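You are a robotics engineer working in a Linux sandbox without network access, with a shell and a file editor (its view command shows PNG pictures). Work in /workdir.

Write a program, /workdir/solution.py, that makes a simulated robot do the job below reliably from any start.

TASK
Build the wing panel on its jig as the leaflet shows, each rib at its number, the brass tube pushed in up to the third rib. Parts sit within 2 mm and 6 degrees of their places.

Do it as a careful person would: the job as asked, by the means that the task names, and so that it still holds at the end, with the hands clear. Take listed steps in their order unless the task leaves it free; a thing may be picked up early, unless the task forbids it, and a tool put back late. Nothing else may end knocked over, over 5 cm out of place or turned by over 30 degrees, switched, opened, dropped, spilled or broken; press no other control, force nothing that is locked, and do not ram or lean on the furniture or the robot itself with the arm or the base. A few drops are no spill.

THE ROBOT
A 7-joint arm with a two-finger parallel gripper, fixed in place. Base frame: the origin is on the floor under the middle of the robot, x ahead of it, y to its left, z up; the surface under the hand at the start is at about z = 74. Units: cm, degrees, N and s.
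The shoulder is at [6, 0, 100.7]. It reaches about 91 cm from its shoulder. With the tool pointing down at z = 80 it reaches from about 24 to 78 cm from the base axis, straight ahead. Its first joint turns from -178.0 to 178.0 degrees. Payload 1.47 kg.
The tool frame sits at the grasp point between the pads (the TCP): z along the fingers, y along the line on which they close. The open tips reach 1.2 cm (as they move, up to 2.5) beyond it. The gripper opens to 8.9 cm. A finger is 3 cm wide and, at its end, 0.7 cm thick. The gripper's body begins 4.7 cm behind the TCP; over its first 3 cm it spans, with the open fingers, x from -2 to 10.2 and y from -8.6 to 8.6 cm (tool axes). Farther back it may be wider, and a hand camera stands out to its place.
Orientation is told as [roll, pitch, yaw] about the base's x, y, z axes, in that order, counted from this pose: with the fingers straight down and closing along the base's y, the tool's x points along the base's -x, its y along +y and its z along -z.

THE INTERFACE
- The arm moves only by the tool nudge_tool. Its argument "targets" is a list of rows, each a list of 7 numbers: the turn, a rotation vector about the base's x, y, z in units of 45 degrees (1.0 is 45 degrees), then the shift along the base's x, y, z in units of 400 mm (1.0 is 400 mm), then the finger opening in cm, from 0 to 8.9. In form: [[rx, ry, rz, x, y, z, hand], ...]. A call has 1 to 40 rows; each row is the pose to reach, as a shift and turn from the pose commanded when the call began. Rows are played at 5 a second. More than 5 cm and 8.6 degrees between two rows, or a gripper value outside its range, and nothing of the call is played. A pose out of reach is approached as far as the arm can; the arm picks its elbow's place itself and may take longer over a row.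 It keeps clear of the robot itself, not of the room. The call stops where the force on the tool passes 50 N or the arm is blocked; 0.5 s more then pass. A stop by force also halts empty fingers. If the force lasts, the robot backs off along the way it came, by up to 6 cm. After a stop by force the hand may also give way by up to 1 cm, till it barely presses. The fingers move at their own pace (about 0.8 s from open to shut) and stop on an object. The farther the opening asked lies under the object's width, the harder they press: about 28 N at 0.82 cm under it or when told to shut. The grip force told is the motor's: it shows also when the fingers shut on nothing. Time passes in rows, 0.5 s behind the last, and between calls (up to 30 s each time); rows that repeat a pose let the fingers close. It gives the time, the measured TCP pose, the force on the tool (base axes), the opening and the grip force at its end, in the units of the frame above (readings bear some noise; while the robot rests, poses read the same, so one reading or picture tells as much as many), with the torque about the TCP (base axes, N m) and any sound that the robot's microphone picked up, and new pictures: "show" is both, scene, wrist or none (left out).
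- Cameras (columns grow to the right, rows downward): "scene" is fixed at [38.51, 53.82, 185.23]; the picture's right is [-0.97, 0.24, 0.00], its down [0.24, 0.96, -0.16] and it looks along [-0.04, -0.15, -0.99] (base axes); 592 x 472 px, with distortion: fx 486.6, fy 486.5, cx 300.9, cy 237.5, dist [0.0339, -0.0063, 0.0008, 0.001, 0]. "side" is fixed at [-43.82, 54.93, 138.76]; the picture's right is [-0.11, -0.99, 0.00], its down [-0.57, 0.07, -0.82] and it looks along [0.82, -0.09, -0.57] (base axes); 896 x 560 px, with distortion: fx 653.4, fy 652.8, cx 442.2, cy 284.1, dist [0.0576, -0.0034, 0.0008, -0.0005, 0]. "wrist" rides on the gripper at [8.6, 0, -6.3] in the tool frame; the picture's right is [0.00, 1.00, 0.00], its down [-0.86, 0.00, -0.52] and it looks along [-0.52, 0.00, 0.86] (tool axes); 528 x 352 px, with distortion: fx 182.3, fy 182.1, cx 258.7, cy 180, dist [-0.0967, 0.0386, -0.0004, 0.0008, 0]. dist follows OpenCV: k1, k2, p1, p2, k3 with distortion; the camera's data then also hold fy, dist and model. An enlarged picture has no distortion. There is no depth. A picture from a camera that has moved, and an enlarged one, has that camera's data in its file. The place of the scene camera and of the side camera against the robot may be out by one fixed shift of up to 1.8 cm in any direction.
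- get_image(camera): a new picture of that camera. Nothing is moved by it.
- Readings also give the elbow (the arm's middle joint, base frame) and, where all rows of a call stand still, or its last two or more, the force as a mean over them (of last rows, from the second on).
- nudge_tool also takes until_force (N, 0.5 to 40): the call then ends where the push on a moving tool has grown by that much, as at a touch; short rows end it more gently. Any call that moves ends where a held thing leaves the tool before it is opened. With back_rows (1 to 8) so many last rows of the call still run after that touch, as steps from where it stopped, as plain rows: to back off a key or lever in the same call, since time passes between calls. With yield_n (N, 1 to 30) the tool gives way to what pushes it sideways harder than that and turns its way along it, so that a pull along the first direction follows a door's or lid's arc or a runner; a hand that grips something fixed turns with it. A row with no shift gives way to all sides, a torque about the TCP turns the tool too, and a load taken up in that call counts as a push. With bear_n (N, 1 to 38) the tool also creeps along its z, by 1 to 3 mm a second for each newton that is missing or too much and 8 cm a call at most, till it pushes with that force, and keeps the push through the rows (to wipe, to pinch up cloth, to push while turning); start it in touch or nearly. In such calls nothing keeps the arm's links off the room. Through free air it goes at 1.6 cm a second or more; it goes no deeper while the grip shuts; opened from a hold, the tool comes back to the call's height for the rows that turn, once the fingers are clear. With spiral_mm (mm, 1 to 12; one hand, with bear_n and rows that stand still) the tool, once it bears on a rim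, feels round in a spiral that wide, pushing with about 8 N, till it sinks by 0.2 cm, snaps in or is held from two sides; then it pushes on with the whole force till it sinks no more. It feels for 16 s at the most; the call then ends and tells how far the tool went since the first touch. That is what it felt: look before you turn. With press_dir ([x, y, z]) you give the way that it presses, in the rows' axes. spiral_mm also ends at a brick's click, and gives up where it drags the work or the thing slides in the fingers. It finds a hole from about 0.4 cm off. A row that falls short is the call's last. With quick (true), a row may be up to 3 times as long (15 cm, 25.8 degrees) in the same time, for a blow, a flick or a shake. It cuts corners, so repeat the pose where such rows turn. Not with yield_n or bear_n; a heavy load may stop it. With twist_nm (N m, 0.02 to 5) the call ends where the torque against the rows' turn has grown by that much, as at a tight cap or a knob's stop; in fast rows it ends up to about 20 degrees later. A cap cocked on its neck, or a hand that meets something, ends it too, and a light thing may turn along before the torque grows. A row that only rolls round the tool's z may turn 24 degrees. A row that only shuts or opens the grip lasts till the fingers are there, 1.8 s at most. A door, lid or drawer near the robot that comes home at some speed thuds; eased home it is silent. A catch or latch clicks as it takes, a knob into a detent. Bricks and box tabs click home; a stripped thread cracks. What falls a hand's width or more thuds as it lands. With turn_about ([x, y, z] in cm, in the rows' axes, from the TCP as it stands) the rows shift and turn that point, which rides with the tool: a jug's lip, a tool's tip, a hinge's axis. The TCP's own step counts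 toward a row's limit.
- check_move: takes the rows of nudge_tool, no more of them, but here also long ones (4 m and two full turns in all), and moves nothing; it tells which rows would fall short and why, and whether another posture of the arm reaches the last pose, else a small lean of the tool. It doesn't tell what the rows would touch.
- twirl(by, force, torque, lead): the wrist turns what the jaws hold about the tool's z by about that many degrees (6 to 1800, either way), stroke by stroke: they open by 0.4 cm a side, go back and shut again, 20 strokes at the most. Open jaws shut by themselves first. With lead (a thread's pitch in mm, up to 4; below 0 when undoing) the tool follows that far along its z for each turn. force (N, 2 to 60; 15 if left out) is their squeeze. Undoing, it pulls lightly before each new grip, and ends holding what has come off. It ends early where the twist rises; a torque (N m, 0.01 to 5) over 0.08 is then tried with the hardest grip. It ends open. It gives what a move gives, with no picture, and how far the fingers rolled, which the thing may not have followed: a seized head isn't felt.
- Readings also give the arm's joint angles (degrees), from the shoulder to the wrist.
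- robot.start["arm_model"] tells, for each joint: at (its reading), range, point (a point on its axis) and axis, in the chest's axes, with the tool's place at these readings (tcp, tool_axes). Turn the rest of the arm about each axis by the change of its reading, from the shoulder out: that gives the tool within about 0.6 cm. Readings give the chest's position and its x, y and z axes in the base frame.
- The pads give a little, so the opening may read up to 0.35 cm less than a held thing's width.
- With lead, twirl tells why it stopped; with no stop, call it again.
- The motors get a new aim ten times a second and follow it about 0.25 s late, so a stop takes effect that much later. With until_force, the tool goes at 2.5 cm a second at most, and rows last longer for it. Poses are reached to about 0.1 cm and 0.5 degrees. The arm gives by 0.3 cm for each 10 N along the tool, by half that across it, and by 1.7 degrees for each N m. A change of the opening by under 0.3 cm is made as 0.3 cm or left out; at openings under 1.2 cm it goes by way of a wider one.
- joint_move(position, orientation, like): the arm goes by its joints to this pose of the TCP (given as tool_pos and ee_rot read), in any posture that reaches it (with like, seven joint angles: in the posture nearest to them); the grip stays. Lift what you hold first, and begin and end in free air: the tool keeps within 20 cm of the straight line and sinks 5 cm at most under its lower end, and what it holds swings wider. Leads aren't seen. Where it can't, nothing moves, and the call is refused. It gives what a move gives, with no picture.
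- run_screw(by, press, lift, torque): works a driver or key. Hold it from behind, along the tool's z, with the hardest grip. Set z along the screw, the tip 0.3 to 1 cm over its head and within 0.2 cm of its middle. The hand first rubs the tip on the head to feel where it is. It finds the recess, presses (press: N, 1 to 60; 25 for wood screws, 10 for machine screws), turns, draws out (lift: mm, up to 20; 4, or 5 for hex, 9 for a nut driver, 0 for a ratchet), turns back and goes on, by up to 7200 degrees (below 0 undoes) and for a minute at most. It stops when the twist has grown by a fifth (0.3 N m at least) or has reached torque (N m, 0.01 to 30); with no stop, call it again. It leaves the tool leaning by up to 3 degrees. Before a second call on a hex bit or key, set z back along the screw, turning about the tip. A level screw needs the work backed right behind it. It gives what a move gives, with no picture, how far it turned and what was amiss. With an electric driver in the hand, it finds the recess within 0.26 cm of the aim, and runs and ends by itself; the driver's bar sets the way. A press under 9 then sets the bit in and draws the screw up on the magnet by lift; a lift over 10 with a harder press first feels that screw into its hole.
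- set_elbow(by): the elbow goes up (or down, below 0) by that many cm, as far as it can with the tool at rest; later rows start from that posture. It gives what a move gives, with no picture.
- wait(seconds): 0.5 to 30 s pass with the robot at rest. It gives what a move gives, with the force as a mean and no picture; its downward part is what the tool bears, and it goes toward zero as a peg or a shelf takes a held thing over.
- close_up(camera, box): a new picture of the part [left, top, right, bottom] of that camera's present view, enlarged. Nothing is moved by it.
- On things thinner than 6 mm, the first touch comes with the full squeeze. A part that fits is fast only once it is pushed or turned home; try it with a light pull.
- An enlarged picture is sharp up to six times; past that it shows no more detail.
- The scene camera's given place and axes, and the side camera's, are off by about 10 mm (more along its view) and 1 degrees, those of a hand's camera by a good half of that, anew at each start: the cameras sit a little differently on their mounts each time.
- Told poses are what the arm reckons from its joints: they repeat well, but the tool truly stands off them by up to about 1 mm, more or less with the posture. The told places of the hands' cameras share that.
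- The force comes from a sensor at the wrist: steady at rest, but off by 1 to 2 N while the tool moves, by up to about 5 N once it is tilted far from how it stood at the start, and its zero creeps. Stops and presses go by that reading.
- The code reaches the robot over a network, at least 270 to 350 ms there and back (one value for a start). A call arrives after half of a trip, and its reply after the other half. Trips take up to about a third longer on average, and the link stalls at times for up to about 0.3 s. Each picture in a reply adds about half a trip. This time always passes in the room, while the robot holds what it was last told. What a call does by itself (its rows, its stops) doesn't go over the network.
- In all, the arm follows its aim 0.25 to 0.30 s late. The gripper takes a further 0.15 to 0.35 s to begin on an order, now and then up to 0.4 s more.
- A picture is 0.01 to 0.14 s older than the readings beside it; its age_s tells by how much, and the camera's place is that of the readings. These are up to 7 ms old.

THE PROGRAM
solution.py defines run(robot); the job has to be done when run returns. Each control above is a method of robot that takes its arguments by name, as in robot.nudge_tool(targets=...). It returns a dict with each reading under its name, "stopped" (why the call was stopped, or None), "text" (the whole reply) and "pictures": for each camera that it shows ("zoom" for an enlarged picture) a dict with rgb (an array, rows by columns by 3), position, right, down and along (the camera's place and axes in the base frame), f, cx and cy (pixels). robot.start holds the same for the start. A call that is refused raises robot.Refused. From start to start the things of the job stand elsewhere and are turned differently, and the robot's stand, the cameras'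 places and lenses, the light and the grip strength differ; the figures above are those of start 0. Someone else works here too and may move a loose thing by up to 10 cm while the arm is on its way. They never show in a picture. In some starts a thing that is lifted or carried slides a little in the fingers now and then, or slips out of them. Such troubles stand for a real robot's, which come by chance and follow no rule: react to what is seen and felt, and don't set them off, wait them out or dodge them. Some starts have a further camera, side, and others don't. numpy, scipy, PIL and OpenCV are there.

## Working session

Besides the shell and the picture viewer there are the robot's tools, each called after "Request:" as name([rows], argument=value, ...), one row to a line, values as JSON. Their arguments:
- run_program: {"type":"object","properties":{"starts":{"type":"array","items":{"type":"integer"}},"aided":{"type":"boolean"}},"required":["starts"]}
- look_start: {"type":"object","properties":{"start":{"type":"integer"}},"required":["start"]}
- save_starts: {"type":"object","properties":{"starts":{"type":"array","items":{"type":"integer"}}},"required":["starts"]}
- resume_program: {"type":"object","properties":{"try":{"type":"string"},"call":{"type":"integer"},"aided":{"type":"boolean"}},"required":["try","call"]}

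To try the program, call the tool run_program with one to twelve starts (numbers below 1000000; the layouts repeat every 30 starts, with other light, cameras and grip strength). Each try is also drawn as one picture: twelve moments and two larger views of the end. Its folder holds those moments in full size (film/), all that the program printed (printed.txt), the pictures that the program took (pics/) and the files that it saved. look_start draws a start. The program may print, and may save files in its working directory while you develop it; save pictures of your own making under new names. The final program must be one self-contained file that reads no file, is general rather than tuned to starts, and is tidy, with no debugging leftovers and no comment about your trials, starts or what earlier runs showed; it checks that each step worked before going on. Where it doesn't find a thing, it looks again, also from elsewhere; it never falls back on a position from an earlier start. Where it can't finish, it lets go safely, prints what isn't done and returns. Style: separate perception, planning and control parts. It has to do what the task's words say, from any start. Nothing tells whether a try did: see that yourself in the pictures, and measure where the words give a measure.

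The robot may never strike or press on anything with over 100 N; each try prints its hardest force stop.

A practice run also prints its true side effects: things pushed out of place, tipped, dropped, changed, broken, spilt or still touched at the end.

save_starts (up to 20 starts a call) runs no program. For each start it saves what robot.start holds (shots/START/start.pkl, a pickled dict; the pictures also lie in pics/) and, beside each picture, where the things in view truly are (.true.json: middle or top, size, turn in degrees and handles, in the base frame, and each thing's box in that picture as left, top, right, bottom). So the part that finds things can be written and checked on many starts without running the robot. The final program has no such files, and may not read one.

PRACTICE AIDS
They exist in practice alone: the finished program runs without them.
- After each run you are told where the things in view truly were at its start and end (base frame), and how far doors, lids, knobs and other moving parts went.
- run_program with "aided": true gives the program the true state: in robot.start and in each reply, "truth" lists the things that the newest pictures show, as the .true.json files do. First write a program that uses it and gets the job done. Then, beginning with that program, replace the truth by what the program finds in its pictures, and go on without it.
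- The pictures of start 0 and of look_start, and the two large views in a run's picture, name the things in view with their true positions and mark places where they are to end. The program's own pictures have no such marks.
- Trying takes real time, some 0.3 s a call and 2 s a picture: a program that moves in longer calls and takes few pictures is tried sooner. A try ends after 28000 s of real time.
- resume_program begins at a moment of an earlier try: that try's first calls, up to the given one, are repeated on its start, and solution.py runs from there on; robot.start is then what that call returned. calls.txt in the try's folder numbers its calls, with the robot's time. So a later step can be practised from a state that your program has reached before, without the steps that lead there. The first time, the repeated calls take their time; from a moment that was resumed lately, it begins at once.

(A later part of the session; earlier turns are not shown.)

```bash
cd /workdir && cat src/00_head.py src/10_geometry.py src/20_kit.py
```

```text
"""Builds the wing panel on its jig.

The order is the leaflet's: lower spar, ribs W1 to W8, servo mount, servo, stringers and
upper spar, joiner tube. Every part is found in the hand camera's pictures by fitting its
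outline, is measured again in the fingers together with the jig, is set down by feel and is
checked where it sits.

Lengths are in cm and angles in degrees. Poses are 4 x 4 matrices, in the board's frame
unless named otherwise: x along the span from W1 to W8, y from the ribs' noses to their
tails, z up from the green mat.
"""
import copy
import itertools
from dataclasses import dataclass

import cv2
import numpy as np
from scipy import ndimage
from scipy.optimize import least_squares
from scipy.spatial.transform import Rotation


class Trouble(Exception):
    """A step did not work out."""


class Slip(Trouble):
    """What was held has left the fingers."""


# ======================================================================================
# Geometry
# ======================================================================================

def pose(place=(0, 0, 0), axes=np.eye(3)):
    result = np.eye(4)
    result[:3, :3], result[:3, 3] = axes, place
    return result


def shift(x=0.0, y=0.0, z=0.0):
    return pose((x, y, z))


def turn(axis, angle):
    return pose(axes=Rotation.from_euler(axis, angle, degrees=True).as_matrix())


def motion(step):
    """The pose for three shifts and a rotation vector."""
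    return pose(step[:3], Rotation.from_rotvec(step[3:], degrees=True).as_matrix())


def step_of(change):
    return np.r_[change[:3, 3], Rotation.from_matrix(change[:3, :3]).as_rotvec(degrees=True)]


def inverse(frame):
    return pose(-frame[:3, 3] @ frame[:3, :3], frame[:3, :3].T)


def carry(frame, points):
    return np.asarray(points, float) @ frame[:3, :3].T + frame[:3, 3]


def gap(first, second):
    """Distance and angle between two poses."""
    step = step_of(inverse(first) @ second)
    return np.linalg.norm(step[:3]), np.linalg.norm(step[3:])


def blend(first, second, share):
    return first @ motion(share * step_of(inverse(first) @ second))


def unit(vectors):
    vectors = np.asarray(vectors, float)
    return vectors / (np.linalg.norm(vectors, axis=-1, keepdims=True) + 1e-12)


def wrap(angle):
    return (angle + 180.0) % 360.0 - 180.0


def bearing(vector):
    return np.degrees(np.arctan2(vector[1], vector[0]))


def circle(u, v, radius, corners=16):
    angles = (np.arange(corners) + 0.5) * 2 * np.pi / corners
    return np.c_[u + radius * np.cos(angles), v + radius * np.sin(angles)]


def oblong(u0, u1, v0, v1, bevel=0.0):
    if not bevel:
        return [(u0, v0), (u1, v0), (u1, v1), (u0, v1)]
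    return [(u0 + bevel, v0), (u1 - bevel, v0), (u1, v0 + bevel), (u1, v1 - bevel),
            (u1 - bevel, v1), (u0 + bevel, v1), (u0, v1 - bevel), (u0, v0 + bevel)]


class Prism:
    """An outline with holes, drawn out along one axis. `order` names the outline's two
    axes and then that one."""

    def __init__(self, order, outline, low, high, holes=()):
        self.order = ["xyz".index(name) for name in order]
        self.low, self.high = min(low, high), max(low, high)
        self.rings = [self._wound(outline, 1)] + [self._wound(hole, -1) for hole in holes]
        self.starts = np.vstack(self.rings)
        self.sides = np.vstack([np.roll(ring, -1, axis=0) - ring for ring in self.rings])
        self.least = self._lift(self.starts.min(axis=0), self.low)
        self.most = self._lift(self.starts.max(axis=0), self.high)

    @staticmethod
    def _wound(ring, sense):
        ring = np.array(ring, float)
        area = cv2.contourArea(ring.astype(np.float32), oriented=True)
        return ring if area * sense > 0 else ring[::-1]

    def _lift(self, flat, height):
        point = np.zeros(3)
        point[self.order] = flat[0], flat[1], height
        return point

    def _holds(self, flat):
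        offset = flat[:, None] - self.starts
        spans = (offset[..., 1] < 0) != (offset[..., 1] < self.sides[:, 1])
        side = offset[..., 0] * self.sides[:, 1] - offset[..., 1] * self.sides[:, 0]
        return (spans & ((side < 0) == (self.sides[:, 1] > 0))).sum(axis=1) % 2 == 1

    def contains(self, points):
        height = points[:, self.order[2]]
        return (height > self.low) & (height < self.high) & self._holds(points[:, self.order[:2]])

    def edges(self):
        """Yields each edge's two ends and the normals of the two faces that meet in it."""
        for ring in self.rings:
            sides = unit(np.roll(ring, -1, axis=0) - ring)
            normals = [self._lift((side[1], -side[0]), 0) for side in sides]
            for k, corner in enumerate(ring):
                for height, sign in ((self.low, -1), (self.high, 1)):
                    yield (self._lift(corner, height), self._lift(ring[(k + 1) % len(ring)], height),
                           normals[k], self._lift((0, 0), sign))
                yield self._lift(corner, self.low), self._lift(corner, self.high), normals[k - 1], normals[k]

    def hides(self, points, eye):
        """Which of the points this prism hides from the eye."""
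        rays = eye - points
        rays[np.abs(rays) < 1e-9] = 1e-9
        bounds = np.stack([(self.least - points) / rays, (self.most - points) / rays])
        enter = np.maximum(bounds.min(axis=0).max(axis=1), 0)
        leave = np.minimum(bounds.max(axis=0).min(axis=1), 1)
        hidden = enter < leave
        if hidden.any():
            first = (points + enter[:, None] * rays)[hidden][:, self.order[:2]]
            path = ((leave - enter)[:, None] * rays)[hidden][:, None, self.order[:2]]
            offset = self.starts - first[:, None]
            cross = path[..., 0] * self.sides[:, 1] - path[..., 1] * self.sides[:, 0] + 1e-12
            on_path = (offset[..., 0] * self.sides[:, 1] - offset[..., 1] * self.sides[:, 0]) / cross
            on_side = (offset[..., 0] * path[..., 1] - offset[..., 1] * path[..., 0]) / cross
            cuts = (np.abs(on_path - 0.5) < 0.5) & (np.abs(on_side - 0.5) < 0.5)
            hidden[hidden] = cuts.any(axis=1) | self._holds(first + path[:, 0] / 2)
        return hidden

    def distance(self, points, limit):
        """The least distance of the points, below zero if one lies inside; at most `limit`."""
        points = points[((points > self.least - limit) & (points < self.most + limit)).all(axis=1)]
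        if not len(points):
            return limit
        flat, height = points[:, self.order[:2]], points[:, self.order[2]]
        offset = flat[:, None] - self.starts
        along = np.clip((offset * self.sides).sum(axis=2) / (self.sides ** 2).sum(axis=1), 0, 1)
        across = np.linalg.norm(offset - along[..., None] * self.sides, axis=2).min(axis=1)
        across[self._holds(flat)] *= -1
        beyond = np.maximum(self.low - height, height - self.high)
        outside = np.hypot(np.maximum(across, 0), np.maximum(beyond, 0))
        return min(limit, (outside + np.minimum(np.maximum(across, beyond), 0)).min())


def block(x0, x1, y0, y1, z0, z1):
    return Prism("xyz", oblong(x0, x1, y0, y1), z0, z1)


class Shape:
    """A body made of prisms, with points strewn along its edges."""

    def __init__(self, prisms, spacing=0.2):
        self.prisms = list(prisms)
        rows = []
        for prism in self.prisms:
            for start, end, left, right in prism.edges():
                length = np.linalg.norm(end - start)
                count = max(1, round(length / spacing))
                places = start + np.outer((np.arange(count) + 0.5) / count, end - start)
                rest = np.r_[(end - start) / count, left, right]
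                rows.append(np.c_[places, np.tile(rest, (count, 1))])
        self.points, self.strides, self.left, self.right = np.split(np.vstack(rows), 4, axis=1)
        self.least = np.min([prism.least for prism in self.prisms], axis=0)
        self.most = np.max([prism.most for prism in self.prisms], axis=0)
        self.corners = np.array(list(itertools.product(*zip(self.least, self.most))))
        beside, across = (self.contains(self.points + 0.003 * side * (self.left - self.right)) for side in (1, -1))
        self.seam = (beside | across) & ~self.contains(self.points + 0.003 * (self.left + self.right))

    def contains(self, points):
        return np.any([prism.contains(points) for prism in self.prisms], axis=0)

    def outline(self, eye):
        """Which edge points lie on a contour, and which on a sharp crease that faces the eye."""
        rays = eye - self.points
        left, right = (rays * self.left).sum(axis=1) > 0, (rays * self.right).sum(axis=1) > 0
        sharp = (self.left * self.right).sum(axis=1) < 0.8
        return (left != right) & ~self.seam, left & right & sharp & ~self.seam

    def hides(self, points, eye):
        hidden = np.zeros(len(points), bool)
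        for prism in self.prisms:
            hidden |= prism.hides(points, eye)
        return hidden

    def distance(self, points, limit):
        points = points[((points > self.least - limit) & (points < self.most + limit)).all(axis=1)]
        return min(prism.distance(points, limit) for prism in self.prisms) if len(points) else limit


def lever_arms(shape):
    """How far a shape reaches from each of its three axes."""
    squares = (shape.corners ** 2).max(axis=0)
    return np.sqrt(squares.sum() - squares)


def clearance(bodies, others, limit=1.0):
    """The least gap between two lists of (shape, pose); at most `limit`."""
    for (shape, frame), (other, other_frame) in itertools.product(bodies, others):
        relative = inverse(other_frame) @ frame
        corners = carry(relative, shape.corners)
        reach = max(limit, 0.01)
        if (corners.min(axis=0) < other.most + reach).all() and (corners.max(axis=0) > other.least - reach).all():
            limit = min(limit, other.distance(carry(relative, shape.points), reach),
                        shape.distance(carry(inverse(relative), other.points), reach))
    return limit


# ======================================================================================
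# The kit and the gripper
# ======================================================================================

MAT_HEIGHT = 75.5        # the mat over the floor, as a first guess
TABLE_Z = -1.5
JIG_TOP = 1.6
SLOT_FLOOR = 2.6         # the ribs and the lower spar rest at this height
SPAR_LINE = 3.3
RIB_PITCH = 4.5
RIB_THICKNESS = 0.3
STAND_FLOOR = 0.6
STAND_LINE = 2.0         # where the ribs' spar notches lie in their stands
STANDS = [side * (25.5 + 5.2 * k) for side in (-1, 1) for k in range(4)]
RACK_TOP = 1.2
FINGER_WIDTH = 3.0
CRADLE = (-32.0, -11.0, 1.4)
TUBE_HOLE = (-1.6, 1.1)
FRONT_NOTCH, MAIN_NOTCH, REAR_NOTCH, MOUNT_NOTCH = (-3.1, 1.5), (0.0, 1.82), (4.2, 1.0), (2.1, 1.22)


def station(index):
    return (index - 3.5) * RIB_PITCH


def rib_tail(index):
    return 12.5 - 0.75 * index


def fork(middle, slot, width, foot, floor, top, flare=0.15):
    """The outline of a block with a flared slot."""
    half = [(slot / 2, floor), (slot / 2, top - 0.25), (slot / 2 + flare, top), (width / 2, top), (width / 2, foot)]
    return [(middle + u, v) for u, v in half] + [(middle - u, v) for u, v in reversed(half)]


def rib_shape(index):
    """A rib; its origin is the middle of the lower spar notch's mouth."""
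    tail = rib_tail(index)
    aft = np.linspace(0, 1, 11)
    crest = np.vstack([[(-4.0, 1.69), (-3.3, 2.03), (-2.4, 2.21), (-1.4, 2.35)], np.c_[aft * tail, 2.4 - 2 * aft ** 1.72]])

    def top(y):
        return np.interp(y, *crest.T)

    notches = [(*FRONT_NOTCH, 0.54), (*MAIN_NOTCH, 0.64), (*REAR_NOTCH, 0.54)]
    if index in (3, 4):
        notches.append((*MOUNT_NOTCH, 2.04))
    back = [[tuple(corner)] for corner in crest if all(abs(corner[0] - y) > width / 2 + 0.11 for y, _, width in notches)]
    for y, floor, width in notches:
        walls = []
        for side in (-1, 1):
            wall, lip = y + side * width / 2, y + side * (width / 2 + 0.1)
            flared = side * y <= 0
            rim = [(lip, top(lip)), (wall, top(lip) - 0.17)] if flared else [(wall, top(wall))]
            walls += (rim + [(wall, floor)])[::-side]
        back.append(walls)
    belly = [(tail, 0), (0.42, 0), (0.32, 0.15), (0.32, 0.6), (-0.32, 0.6), (-0.32, 0.15), (-0.42, 0),
             (-3.9, 0), (-4.4, 0.25), (-4.6, 0.75), (-4.35, 1.35)]
    holes = [circle(*TUBE_HOLE, 0.35, 12)] if index < 2 else []
    outline = belly + [corner for piece in sorted(back) for corner in piece]
    return Shape([Prism("yzx", outline, -RIB_THICKNESS / 2, RIB_THICKNESS / 2, holes)], 0.15)


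def rod_shape(side):
    return Shape([Prism("yzx", oblong(-side / 2, side / 2, -side / 2, side / 2), -18, 18)], 0.15)


def mount_shape():
    """The mount; its origin is the middle of its bounding box, like the servo's."""
    plate = Prism("xyz", oblong(-2.6, 2.6, -1, 1), 0.25, 0.55, [oblong(-1.18, 1.18, -0.63, 0.63)])
    return Shape([plate, block(-2.05, 2.05, 0.63, 1, -0.55, 0.25), block(-2.05, 2.05, -1, -0.63, -0.55, 0.25)], 0.1)


def servo_shape():
    """The servo, with its hub toward +x."""
    case = [block(-1.15, 1.15, -0.48, 0.48, -1.24, 0.88), block(-1.03, 1.03, -0.6, 0.6, -1.24, 0.88),
            block(-1.03, 1.03, -0.48, 0.48, -1.4, 1.0)]
    labels, flange = block(-0.91, 0.91, -0.605, 0.605, -1.21, -0.2), block(-1.6, 1.6, -0.55, 0.55, 0.03, 0.18)
    hub = [Prism("xyz", circle(0.5, 0, 0.51), 1.0, 1.26), Prism("xyz", circle(0.5, 0, 0.58), 1.26, 1.36)]
    return Shape([*case, labels, flange, *hub], 0.08)


def jig_shape():
    prisms = [block(-19.5, 19.5, -3.5, 16.5, 0, JIG_TOP)]
    for index in range(8):
        clip = fork(station(index), 0.34, 1.34, JIG_TOP, SLOT_FLOOR, 3.3)
        for y in (SPAR_LINE - 3.8, SPAR_LINE + rib_tail(index) - 1.4):
            prisms.append(Prism("xzy", clip, y - 0.5, y + 0.5))
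    for side in (-1, 1):
        prisms.append(Prism("yzx", fork(SPAR_LINE, 0.64, 1.44, JIG_TOP, SLOT_FLOOR, 3.3), side * 16.9, side * 17.9))
        prisms.append(Prism("xyz", oblong(side * 18.3 - 0.25, side * 18.3 + 0.25, 2.58, 4.02), JIG_TOP, 3.27))
    return Shape(prisms, 0.25)


def stands_shape():
    """The ribs' stands, the rods' rack and the tube's cradle."""
    prisms = [Prism("xzy", fork(x, 0.36, 1.36, 0, STAND_FLOOR, 1.2), y - 0.6, y + 0.6)
              for x in STANDS for y in (-1.0, 7.6)]
    prisms += [block(x - 0.6, x + 0.6, -16.4, -4.8, 0, RACK_TOP) for x in (-13, 13)]
    prisms += [Prism("yzx", fork(-11, 0.66, 1.44, 0, 1.1, 1.55), x - 0.4, x + 0.4) for x in (-36, -28)]
    return Shape(prisms, 0.3)


JIG = jig_shape()
STAND_SET = stands_shape()
BOARD = Shape([block(-45, 45, -17, 17, TABLE_Z, 0)], 0.5)
TABLE = Shape([block(-80, 80, -18.5, 50, TABLE_Z - 3, TABLE_Z)], 5.0)
KEEP_OUT = Shape([Prism("yzx", [(19, TABLE_Z), (32, 30), (45, 30), (45, TABLE_Z)], -25, 26),      # the leaflet
                  block(36, 62, 19, 46, TABLE_Z, 8)], 1.0)                                       # the rag
FURNITURE = [(shape, np.eye(4)) for shape in (JIG, STAND_SET, BOARD, TABLE, KEEP_OUT)]


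def ground_height(x, y):
    on_board = (np.abs(x) < 45) & (np.abs(y) < 17)
    on_jig = (np.abs(x) < 19.5) & (np.abs(y - 6.5) < 10)
    return np.where(on_jig, JIG_TOP, np.where(on_board, 0.0, TABLE_Z))


def finger_reach(opening):
    """How far the finger tips reach beyond the grasp point."""
    return float(np.interp(opening, (0, 1, 2, 3.5, 5, 7, 8.9), (2.5, 2.55, 2.57, 2.52, 2.35, 1.92, 1.2)))


def finger_shape():
    """One finger; its origin is the middle of the pad's front edge, and y points outward."""
    backing = [(0.7, 0), (1.35, -1.2), (1.35, -4.2), (0.7, -4.2)]
    knuckle = [(0.35, -3.9), (1.65, -3.9), (1.9, -4.7), (4.6, -5.8), (4.6, -7.4), (0.35, -7.4)]
    return Shape([block(-1.55, 1.55, 0, 0.7, -5.3, 0), Prism("yzx", backing, -1.15, 1.15),
                  Prism("yzx", knuckle, -1.7, 1.7)], 0.2)


FINGER = finger_shape()
PALM = Shape([block(-2, 2.6, -5, 5, -11, -4.7), block(-5, 5, -5, 5, -22, -9), block(2.6, 10.2, -2, 2, -12, -7.5)], 1.0)
CAMERA_BODY = Shape([block(7, 10.2, -2.2, 2.2, -9, -4.7)], 1.0)


def finger_bodies(tool, opening):
    return [(FINGER, tool @ turn("z", angle) @ shift(0, opening / 2, finger_reach(opening))) for angle in (0, 180)]


def gripper_bodies(tool, opening):
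    return finger_bodies(tool, opening) + [(PALM, tool), (CAMERA_BODY, tool)]


RODS = ("spar", "stringer")
SMALL = ("mount", "servo")


@dataclass(eq=False)
class Part:
    name: str
    kind: str
    shape: Shape
    seat: np.ndarray            # where it is to end
    pose: np.ndarray = None     # where it was last seen, if it isn't in the fingers
    trace: np.ndarray = None    # where to look first when it is missing
    done: bool = False


def surroundings(parts, without=None):
    """All that stands on the table, as far as it is known."""
    return FURNITURE + [(part.shape, part.pose) for part in parts if part is not without and part.pose is not None]


def make_parts():
    """The parts in the leaflet's order."""
    def on_ribs(x, spot, lift):
        return shift(x, SPAR_LINE + spot[0], SLOT_FLOOR + spot[1] + lift)

    spar, stringer = rod_shape(0.6), rod_shape(0.5)
    tube = Shape([Prism("yzx", circle(0, 0, 0.3, 24), -6, 6)], 0.15)
    ribs = [Part(f"rib W{k + 1}", "rib", rib_shape(k), on_ribs(station(k), (0, 0), 0)) for k in range(8)]
    return [Part("lower spar", "spar", spar, on_ribs(0, (0, 0), 0.3)), *ribs,
            Part("servo mount", "mount", mount_shape(), on_ribs(0, MOUNT_NOTCH, -0.25)),
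            Part("servo", "servo", servo_shape(), on_ribs(0, MOUNT_NOTCH, 0.28)),
            Part("rear stringer", "stringer", stringer, on_ribs(0, REAR_NOTCH, 0.25)),
            Part("front stringer", "stringer", stringer, on_ribs(0, FRONT_NOTCH, 0.25)),
            Part("upper spar", "spar", spar, on_ribs(0, MAIN_NOTCH, 0.3)),
            Part("joiner tube", "tube", tube, on_ribs(station(2) - RIB_THICKNESS / 2 - 6, TUBE_HOLE, 0))]
```

```bash
cd /workdir && cat src/30_track.py src/35_find.py
```

```text
# ======================================================================================
# Perception: pictures and outline fitting
# ======================================================================================

class View:
    """A picture, its lens, and its camera's pose in some frame."""

    def __init__(self, picture):
        self.image = np.asarray(picture["rgb"], np.float32)
        self.focal = np.array([picture["f"], picture.get("fy", picture["f"])])
        self.centre = np.array([picture["cx"], picture["cy"]])
        self.distortion = picture.get("dist")
        self.size = np.array(self.image.shape[1::-1])
        axes = Rotation.from_matrix(np.c_[picture["right"], picture["down"], picture["along"]]).as_matrix()
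        self.told = pose(picture["position"], axes)     # in the base frame, as the robot tells it
        self.camera = self.told
        self.tool = None                                # the tool's pose, for the hand's camera
        self.screens = []                               # the gripper's bodies, seen from the camera

    def pixels(self, local):
        """Pixels of points given in the camera's frame."""
        flat = local[..., :2] / np.maximum(local[..., 2:], 0.1)
        if self.distortion is not None:
            k1, k2, p1, p2, k3 = self.distortion
            x, y = np.moveaxis(np.clip(flat, -4, 4), -1, 0)
            r2 = x * x + y * y
            gain = 1 + r2 * (k1 + r2 * (k2 + r2 * k3))
            flat = np.stack([x * gain + 2 * p1 * x * y + p2 * (r2 + 2 * x * x),
                             y * gain + p1 * (r2 + 2 * y * y) + 2 * p2 * x * y], axis=-1)
        return flat * self.focal + self.centre

    def project(self, points):
        return self.pixels(carry(inverse(self.camera), points))

    def within(self, points, border=3):
        local = carry(inverse(self.camera), points)
        pixels = self.pixels(local)
        return (local[..., 2] > 1) & ((pixels > border) & (pixels < self.size - 1 - border)).all(axis=-1)

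    def sees(self, points, bodies=()):
        """Which points are in the picture and hidden neither by the gripper nor by the bodies."""
        seen = self.within(points)
        eye = self.camera[:3, 3]
        lifted = points + 0.03 * unit(eye - points)
        for shape, frame in [*bodies, *((shape, self.camera @ frame) for shape, frame in self.screens)]:
            back = inverse(frame)
            seen[seen] = ~shape.hides(carry(back, lifted[seen]), carry(back, eye))
        return seen

    def colours(self, pixels):
        grid = np.asarray(pixels, np.float32)
        return cv2.remap(self.image, grid[..., 0], grid[..., 1], cv2.INTER_LINEAR, borderMode=cv2.BORDER_REPLICATE)


class EdgeScan:
    """Colour steps found across a shape's visible edges, in one or more views. A small motion
    has seven numbers here: three shifts, three turns, and the pixels by which the contour seems
    grown, as it does against a darker or brighter ground."""
    STEP = 0.5          # pixels between samples
    FAINT = 2.5         # colour change per pixel that counts as half an edge

    def __init__(self, views, shape, frame, bodies, spread):
        self.views = views
        picked = [self._pick(view, shape, frame, bodies) for view in views]
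        self.chosen, along, outward = zip(*picked)
        self.points = [shape.points[chosen] for chosen in self.chosen]
        self.pixels, along = self._project(frame), np.vstack(along)
        self.normals, self.count = along[:, ::-1] * (1, -1), len(along)
        slopes = [self.offsets(frame @ motion(step)) * 100 for step in np.eye(6) / 100]
        self.slopes = np.c_[np.transpose(slopes), np.sign((np.vstack(outward) * self.normals).sum(axis=1))]
        if self.count:
            wanted = 2.5 * np.percentile(np.linalg.norm(self.slopes[:, :6] * spread, axis=1), 97) + 4
            self._scan(along, int(min(wanted, 90) / self.STEP))

    @staticmethod
    def _pick(view, shape, frame, bodies):
        """Visible edge points about three pixels apart, the edges' directions in the picture,
        and for points on the contour the way out of it."""
        contour, crease = shape.outline(carry(inverse(frame), view.camera[:3, 3]))
        chosen = np.flatnonzero(contour | crease)
        chosen = chosen[view.within(carry(frame, shape.points[chosen]))]
        points, pixels = shape.points[chosen], view.project(carry(frame, shape.points[chosen]))
        along = view.project(carry(frame, points + shape.strides[chosen] / 10)) - pixels
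        outward = view.project(carry(frame, points + (shape.left + shape.right)[chosen] / 100)) - pixels
        keep = np.diff(np.floor(np.cumsum(np.minimum(np.linalg.norm(along, axis=1) * 10 / 3, 1))), prepend=0) > 0
        keep[keep] = view.sees(carry(frame, points[keep]), [*bodies, (shape, frame)])
        return chosen[keep], unit(along[keep]), (outward * contour[chosen, None])[keep]

    def _project(self, frame):
        return np.vstack([view.project(carry(frame, points)) for view, points in zip(self.views, self.points)])

    def _scan(self, along, half):
        self.across = np.arange(-half, half + 1) * self.STEP
        line = self.pixels[:, None] + self.across[:, None] * self.normals[:, None]
        cuts = np.cumsum([len(points) for points in self.points])[:-1]
        colours = np.mean([np.vstack([view.colours(part) for view, part in zip(self.views, np.split(line + k * along[:, None], cuts))
                                      if len(part)]) for k in (-2, -1, 0, 1, 2)], axis=0)
        change = ndimage.gaussian_filter1d(colours, 0.8 / self.STEP, axis=1, order=1, mode="nearest") / self.STEP
        self.contrast = np.sqrt((change ** 2).mean(axis=2))
        around = ndimage.maximum_filter1d(self.contrast, 7, axis=1)
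        self.peaks = (self.contrast / (around + 1e-6)) ** 4 * around ** 2 / (around ** 2 + self.FAINT ** 2)
        self.peaks[:, [0, -1]] = 0

    def offsets(self, frame):
        """How far the edge points move, across the edges, when the shape takes that pose."""
        return ((self._project(frame) - self.pixels) * self.normals).sum(axis=1)

    def emphasis(self, spread):
        """Weights that give a say to the few edges which alone show some way of moving."""
        rows = self.slopes * spread
        leverage = (rows @ np.linalg.inv(rows.T @ rows + 9 * np.eye(7)) * rows).sum(axis=1)
        weights = 1 + np.minimum(leverage * self.count / 7, 8)
        return weights / weights.sum()

    def support(self, offsets, blurs):
        """For rows of offsets, how near each edge point comes to a colour step."""
        levels = np.rint(np.log2(np.clip(blurs, 0.5, 16))).astype(int)
        peaks = np.zeros_like(self.peaks)
        for level in np.unique(levels):
            peaks[levels == level] = 2 ** (max(level, 0) / 2) * ndimage.gaussian_filter1d(
                self.peaks[levels == level], 2.0 ** level / self.STEP, axis=1, mode="constant")
        peaks[:, [0, -1]] = 0
        columns = np.clip((offsets - self.across[0]) / self.STEP + 0.5, 0, len(self.across) - 1).astype(np.int32)
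        return peaks[np.arange(self.count), columns]

    def marks(self, expected, width):
        """The colour step next to each expected offset, and a weight for it."""
        span = np.arange(-7, 8) + np.rint((expected[:, None] - self.across[0]) / self.STEP).astype(int)
        rows, span = np.arange(self.count)[:, None], np.clip(span, 1, len(self.across) - 2)
        before, at, after = (self.contrast[rows, span + k] for k in (-1, 0, 1))
        places = self.across[span] + self.STEP * np.clip((after - before) / (2 * (2 * at - before - after) + 1e-6), -0.5, 0.5)
        weights = self.peaks[rows, span] * (at >= np.maximum(before, after))
        best = (weights * np.exp(-0.5 * ((places - expected[:, None]) / width) ** 2)).argmax(axis=1)
        return places[rows[:, 0], best], weights[rows[:, 0], best]


@dataclass
class Fit:
    pose: np.ndarray
    match: float = 0.0          # the share of the visible edges that the pictures bear out
    count: int = 0              # the number of visible edge points


def search_motions(scan, spread, weights, chains):
    """Motions of about the given spread, in units of it, that lay the edges on colour steps."""
    dice = np.random.default_rng(0)
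    rows = (scan.slopes * spread).astype(np.float32)
    stiffness = (rows.T * weights) @ rows
    best = np.zeros((chains, 7))
    sweeps = np.geomspace(max(1.0, np.sqrt(np.trace(stiffness))), 0.3, 7)
    for stage, sweep in enumerate(sweeps):
        jump = np.linalg.cholesky(np.linalg.inv(np.eye(7) / 1.5 + stiffness / sweep ** 2)).T
        trials = best[:, None] + dice.normal(size=(chains, 250, 7)) @ jump * (spread > 0)
        trials[:, 0] = best
        support = scan.support(trials.astype(np.float32) @ rows.T, 0.25 * np.linalg.norm(rows @ jump.T, axis=1))
        scores = support @ weights - 0.003 * (trials ** 2).sum(axis=2)
        best = trials[np.arange(chains), scores.argmax(axis=1)]
    return best


def polish_motion(scan, spread, weights, start, before):
    """The nearest best motion, in units of the spread, and its match."""
    rows, step = scan.slopes * spread, start
    for width in (1.2, 0.9, 0.7, 0.7):
        marks, strength = scan.marks(rows @ step, width)
        trust = weights * scan.count * strength / (1 + ((rows @ step - marks) / (0.7 * width)) ** 2) ** 2
        step = np.linalg.solve((rows.T * trust) @ rows + 3 * np.eye(7), (rows.T * trust) @ marks - 3 * before)
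    return step, weights @ (strength * np.exp(-0.5 * ((rows @ step - marks) / 0.9) ** 2))


def fit_shape(views, shape, guess, spread, bodies=(), chains=8):
    """Fits a shape's edges to the views. `spread` is how far off the guess may be: three
    shifts and three turns in the shape's own axes, zero for what is known."""
    spread, fit = np.r_[spread, 0.5], Fit(guess)
    for share, tries in ((1.0, chains), (0.25, 2), (0.0, 0)):
        scan = EdgeScan(views, shape, fit.pose, bodies, share * spread[:6])
        if scan.count < 3:
            return Fit(guess)
        weights = scan.emphasis(spread)
        before = np.divide(np.r_[step_of(inverse(guess) @ fit.pose), 0], spread, out=np.zeros(7), where=spread > 0)
        starts = [np.zeros(7), *(share * search_motions(scan, share * spread, weights, tries) if tries else ())]
        step, match = max((polish_motion(scan, spread, weights, start, before) for start in starts),
                          key=lambda pair: pair[1] - 0.003 * ((before + pair[0]) ** 2).sum())
        fit = Fit(fit.pose @ motion((step * spread)[:6]), match, scan.count)
    return fit


def fit_widening(views, shape, guess, spread, bodies):
    """Fits near the guess, and farther from it if that leaves many edges unexplained."""
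    near = fit_shape(views, shape, guess, spread, bodies)
    far = fit_shape(views, shape, guess, 3 * np.array(spread), bodies, chains=30) if near.match < 0.7 else near
    return far if far.match > near.match + 0.04 else near


def with_edges(shape, chosen):
    """A copy of the shape of which only the chosen edge points are looked for."""
    fewer = copy.copy(shape)
    fewer.seam = shape.seam | ~chosen
    return fewer


def as_seen(views, shape, frame):
    """A copy of the shape with only those edge points that the views show, each just where they show it."""
    scan = EdgeScan(views, shape, frame, (), np.zeros(6))
    if scan.count < 3:
        return shape
    marks, strength = scan.marks(np.zeros(scan.count), 2.0)
    chosen, slopes = np.concatenate(scan.chosen), scan.slopes[:, :3]
    seen = with_edges(shape, np.isin(np.arange(len(shape.points)), chosen[strength > 0.3]))
    seen.points, seen.prisms = shape.points.copy(), []
    seen.points[chosen] += slopes * (marks / (slopes ** 2).sum(axis=1))[:, None]
    return seen


def fit_apart(views, shape, guess, spread, bodies=()):
    """Fits a small shape to each view by itself, as the views' places disagree a little, and
    crosses the lines of sight."""
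    fits = [fit_shape([view], shape, guess, spread, bodies) for view in views]
    rays = [unit(fit.pose[:3, 3] - view.camera[:3, 3]) for fit, view in zip(fits, views)]
    shares = np.array([fit.match * fit.count for fit in fits]) + 1e-6
    weights = [share * (np.eye(3) - 0.9 * np.outer(ray, ray)) for share, ray in zip(shares, rays)]
    place = np.linalg.solve(sum(weights), sum(weight @ fit.pose[:3, 3] for weight, fit in zip(weights, fits)))
    axes = Rotation.from_matrix([fit.pose[:3, :3] for fit in fits]).mean(shares).as_matrix()
    count = sum(fit.count for fit in fits)
    return Fit(pose(place, axes), shares.sum() / max(count, 1), count)


# ======================================================================================
# Perception: finding things
# ======================================================================================

def plane_grid(x0, x1, y0, y1, z, cell):
    x, y = np.meshgrid(np.arange(x0, x1, cell), np.arange(y0, y1, cell))
    return np.dstack([x, y, np.full_like(x, z)])


def is_green(colours):
    red, green, blue = np.moveaxis(colours, -1, 0)
    return (green - red > 0.1 * (green + red + 10)) & (green > 0.95 * blue)


def find_board(views):
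    """The board's rough pose in the base frame, from the green of its mat."""
    grid = plane_grid(-70.0, 130.0, -130.0, 130.0, MAT_HEIGHT, 1.0)
    evidence = sum(view.within(grid) * (2.0 * is_green(view.colours(view.project(grid))) - 1) for view in views)
    patch = plane_grid(-55.0, 56.0, -55.0, 56.0, 0.0, 1.0)
    best_score, best = -np.inf, None
    for yaw in range(-180, 180, 3):
        x, y, _ = np.moveaxis(carry(turn("z", -yaw), patch), -1, 0)
        mat = (np.abs(x) < 45) & (np.abs(y) < 17) & ~((np.abs(x) < 19.5) & (y > -3.5))
        template = np.where(mat, 1.0, -0.7 * ((np.abs(x) < 49) & (np.abs(y) < 21)))
        scores = cv2.filter2D(evidence.astype(np.float32), -1, template.astype(np.float32), borderType=cv2.BORDER_CONSTANT)
        scores[grid @ turn("z", yaw)[:3, 1] < 20] = -np.inf      # the noses point to the robot's side
        cell = np.unravel_index(scores.argmax(), scores.shape)
        if scores[cell] > best_score:
            best_score, best = scores[cell], shift(*grid[cell]) @ turn("z", yaw)
    return best


def find_jig(view, guess):
    """Fits the jig to one picture, from a guess that may be some centimetres off."""
    plate = Shape(JIG.prisms[:1], 0.5)
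    fits = [fit_shape([view], plate, guess @ shift(x, y), (1.2, 1.2, 1.0, 1, 1, 2))
            for x, y in ((0, 0), (2.5, 0), (-2.5, 0), (0, 2.5), (0, -2.5))]
    fits = [fit_shape([view], JIG, fit.pose, (0.2, 0.2, 0.2, 0.5, 0.5, 0.5)) for fit in fits]
    return max(fits, key=lambda fit: fit.match)


def calibrate(sightings, mount, level):
    """The camera's true pose on the tool and the board's correction, from pairs of a view and
    the jig's pose in it. `level` is the correction of the board's height, found by touch."""
    scans = [EdgeScan([view], JIG, jig, (), np.zeros(6)) for view, jig in sightings]
    marks = [scan.marks(np.zeros(scan.count), 0.7) for scan in scans]

    def unpack(values):
        return mount @ motion(values[:6]), motion(np.r_[values[6:8], level, 0, 0, values[8]])

    def misfit(values):
        camera, board = unpack(values)
        return np.concatenate([weights * (scan.offsets(view.camera @ inverse(view.tool @ camera) @ board) - found)
                               for (view, _), scan, (found, weights) in zip(sightings, scans, marks)])

    rough = least_squares(misfit, np.zeros(9))
    return unpack(least_squares(misfit, rough.x, loss="cauchy", f_scale=0.7).x)


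def name_ribs(sightings, ribs):
    """Tells by their outlines which rib stands where. `sightings` maps a stand to its views."""
    found = {}
    for x, views in sightings.items():
        fits = [fit_shape(views, rib.shape, shift(x, STAND_LINE, STAND_FLOOR), (0.08, 0.6, 0.05, 0.3, 0.3, 0.3), FURNITURE)
                for rib in ribs]
        fit, rib = max(zip(fits, ribs), key=lambda pair: pair[0].match)
        if fit.match > max(0.55, found[rib].match if rib in found else 0):
            found[rib] = fit
    return {rib: fit.pose for rib, fit in found.items()}


def scan_rack(view):
    """The rods on the rack, as pairs of kind and rough pose."""
    grid = plane_grid(-10.0, 10.0, -16.4, -4.6, RACK_TOP + 0.4, 0.05)
    colours = np.median(view.colours(view.project(grid)), axis=1)
    labels, count = ndimage.label(ndimage.binary_opening(~is_green(colours), np.ones(7)))
    rods = []
    for label in range(1, count + 1):
        red, _, blue = np.median(colours[labels == label], axis=0)
        kind, side = ("spar", 0.6) if red > 1.3 * blue and red > 90 else ("stringer", 0.5)
        rods.append((kind, shift(0, grid[labels == label, 0, 1].mean(), RACK_TOP + side / 2)))
    return rods


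@dataclass
class Blob:
    place: np.ndarray
    heading: float      # of its long side
    length: float
    area: float
    blue: float         # the share of it that is blue


def foreign_blobs(view, bodies, region):
    """Patches of the region (x0, x1, y0, y1) that look neither like the ground nor like a known body."""
    cell = 0.15
    grid = plane_grid(*region, 0.0, cell)
    ground = grid[..., 2] = ground_height(grid[..., 0], grid[..., 1])
    seen = view.sees(grid.reshape(-1, 3), bodies).reshape(ground.shape)
    seen &= ndimage.maximum_filter(ground, 3) == ndimage.minimum_filter(ground, 3)
    seen = ndimage.binary_erosion(seen)
    colours = cv2.GaussianBlur(view.colours(view.project(grid)), (0, 0), 0.7)
    logs = np.log(colours + 12)
    foreign = seen & (ground == 0) & ~is_green(colours) & (colours.max(axis=2) > 35)
    for level in (TABLE_Z, JIG_TOP):
        here = seen & (ground == level)
        if here.any():
            change = logs - np.median(logs[here], axis=0)
            foreign |= here & ((np.ptp(change, axis=2) > 0.22) | (change.mean(axis=2) < -0.55))
    foreign = ndimage.binary_opening(foreign, np.ones((2, 2)))
    labels, count = ndimage.label(ndimage.binary_dilation(foreign, iterations=4))
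    blobs = []
    for label in range(1, count + 1):
        inside = foreign & (labels == label)
        if inside.sum() * cell ** 2 > 0.6:
            (x, y), sides, angle = cv2.minAreaRect(grid[inside][:, :2].astype(np.float32))
            foot = np.array([x, y, np.median(ground[inside])])
            ray = view.camera[:3, 3] - foot
            blobs.append(Blob(foot + 0.7 * ray / ray[2], angle + 90 * (sides[1] > sides[0]), max(sides), inside.sum() * cell ** 2,
                              np.mean(colours[inside][:, 2] > 1.4 * colours[inside][:, 0] + 5)))
    return blobs


def may_be(blob, part):
    length = np.ptp(part.shape.corners, axis=0).max()
    return (blob.blue > 0.15) == (part.kind == "servo") and length / 4 < blob.length < length + 3 and blob.area > 1.2


def slope_maps(view, blur):
    """For eight directions, how near each pixel lies to a colour step across that direction."""
    smooth = cv2.GaussianBlur(view.image, (0, 0), 1.0)
    across, down = (cv2.Sobel(smooth, cv2.CV_32F, *order, scale=1 / 8) for order in ((1, 0), (0, 1)))
    maps = []
    for angle in np.arange(8) * np.pi / 8:
        power = ((np.cos(angle) * across + np.sin(angle) * down) ** 2).mean(axis=2)
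        whole = (across ** 2 + down ** 2).mean(axis=2)
        edge = (power / (whole + EdgeScan.FAINT ** 2)) ** 3
        maps.append(cv2.GaussianBlur(edge.astype(np.float32), (0, 0), blur))
    return np.array(maps)


def best_pose(views, shape, guesses, bodies, reach):
    """The best fit near any of the guesses, each of which may be off sideways by `reach`."""
    maps = [slope_maps(view, 2.5) for view in views]
    offsets = plane_grid(-reach, reach + 0.01, -reach, reach + 0.01, 0.0, reach / 9).reshape(-1, 1, 3)
    ranked = []
    for guess in guesses:
        scores = np.zeros(len(offsets))
        for view, slopes in zip(views, maps):
            eye = carry(inverse(guess), view.camera[:3, 3])
            chosen = np.flatnonzero(np.any(shape.outline(eye), axis=0))
            chosen = chosen[::1 + len(chosen) // 160]
            points = shape.points[chosen]
            chosen = chosen[~shape.hides(points + 0.03 * unit(eye - points), eye)]
            points = carry(guess, shape.points[chosen])
            along = view.project(points + shape.strides[chosen] @ guess[:3, :3].T) - view.project(points)
            sector = np.rint(np.arctan2(-along[:, 0], along[:, 1]) * 8 / np.pi).astype(int) % 8
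            u, v = np.moveaxis(np.clip(np.rint(view.project(points + offsets)), 0, view.size - 1).astype(int), -1, 0)
            scores += slopes[sector, v, u].mean(axis=1)
        ranked.append((scores.max(), shift(*offsets[scores.argmax(), 0]) @ guess))
    ranked.sort(key=lambda pair: -pair[0])
    lever = np.linalg.norm(shape.most - shape.least) / 2
    spread = (0.2, 0.2, 0.2) + (min(7, 25 / lever),) * 3
    fits = [fit_apart(views, shape, guess, spread, bodies) for _, guess in ranked[:10]]
    best = max(fits, key=lambda fit: (fit.match - 0.3) * np.sqrt(fit.count))
    return fit_apart(views, shape, best.pose, np.multiply(spread, 0.5), bodies)


def resting_poses(part, blob, leaning):
    """The ways in which a part can lie at a blob: flat on the ground, or else leaning."""
    rolls = {"servo": (0, 90, -90, 180), "mount": (0, 90, 180), "rib": (0,)}.get(part.kind, (0,))
    rests = [turn("x", roll) for roll in rolls]
    if part.kind == "servo":
        rests += [turn("y", 72), turn("y", -72)] * leaning
        yaws = np.arange(0, 360, 12)
    elif part.kind == "mount":
        yaws = np.arange(0, 180, 10)
    else:
        yaws = blob.heading + np.arange(-6, 7, 2)
    leans = [turn(axis, angle) for axis in "xy" for angle in (-35, -18, 18, 35)] if leaning else [np.eye(4)]
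    ground = ground_height(*blob.place[:2]).item()
    poses = []
    for rest, yaw, lean in itertools.product(rests, yaws, leans):
        axes = turn("z", yaw) @ lean @ rest
        height = -carry(axes, part.shape.points)[:, 2].min()
        floors = {ground_height(blob.place[0] + dx, blob.place[1] + dy).item()
                  for dx, dy in ((2, 2), (2, -2), (-2, 2), (-2, -2))} if leaning else {ground}
        poses += [shift(*blob.place[:2], floor + height) @ axes for floor in floors]
    return poses


class Eye:
    """Takes the hand camera's pictures and places them in the board's frame."""

    def __init__(self, robot, arm):
        self.robot, self.arm = robot, arm
        self.lens = View(robot.start["pictures"]["wrist"])
        self.told_mount = inverse(arm.home) @ self.lens.told
        self.mount = self.told_mount

    def place(self, view):
        view.tool = inverse(self.arm.board) @ view.told @ inverse(self.told_mount)
        view.camera = view.tool @ self.mount
        view.screens = finger_bodies(inverse(self.mount), self.arm.width + 0.2) + [(PALM, inverse(self.mount))]
        return view

    def wide(self):
        return self.place(View(self.robot.get_image(camera="wrist")["pictures"]["wrist"]))

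    def close(self, points, margin=0.8):
        """An enlarged picture of the points."""
        self.lens.camera = self.arm.tool @ self.mount
        points = np.atleast_2d(points)
        points = np.vstack([points + margin * side * axis for axis in np.eye(3) for side in (-1, 1)])
        pixels = self.lens.project(points[self.lens.within(points, 0)])
        if not len(pixels):
            return self.wide()
        middle = (pixels.min(axis=0) + pixels.max(axis=0)) / 2
        half = self.lens.size / 2 * np.clip((np.ptp(pixels, axis=0) / self.lens.size).max(), 1 / 6, 1)
        middle = np.clip(middle, half, self.lens.size - half)
        box = [int(round(value)) for value in (*(middle - half), *(middle + half))]
        return self.place(View(self.robot.close_up(camera="wrist", box=box)["pictures"]["zoom"]))
```

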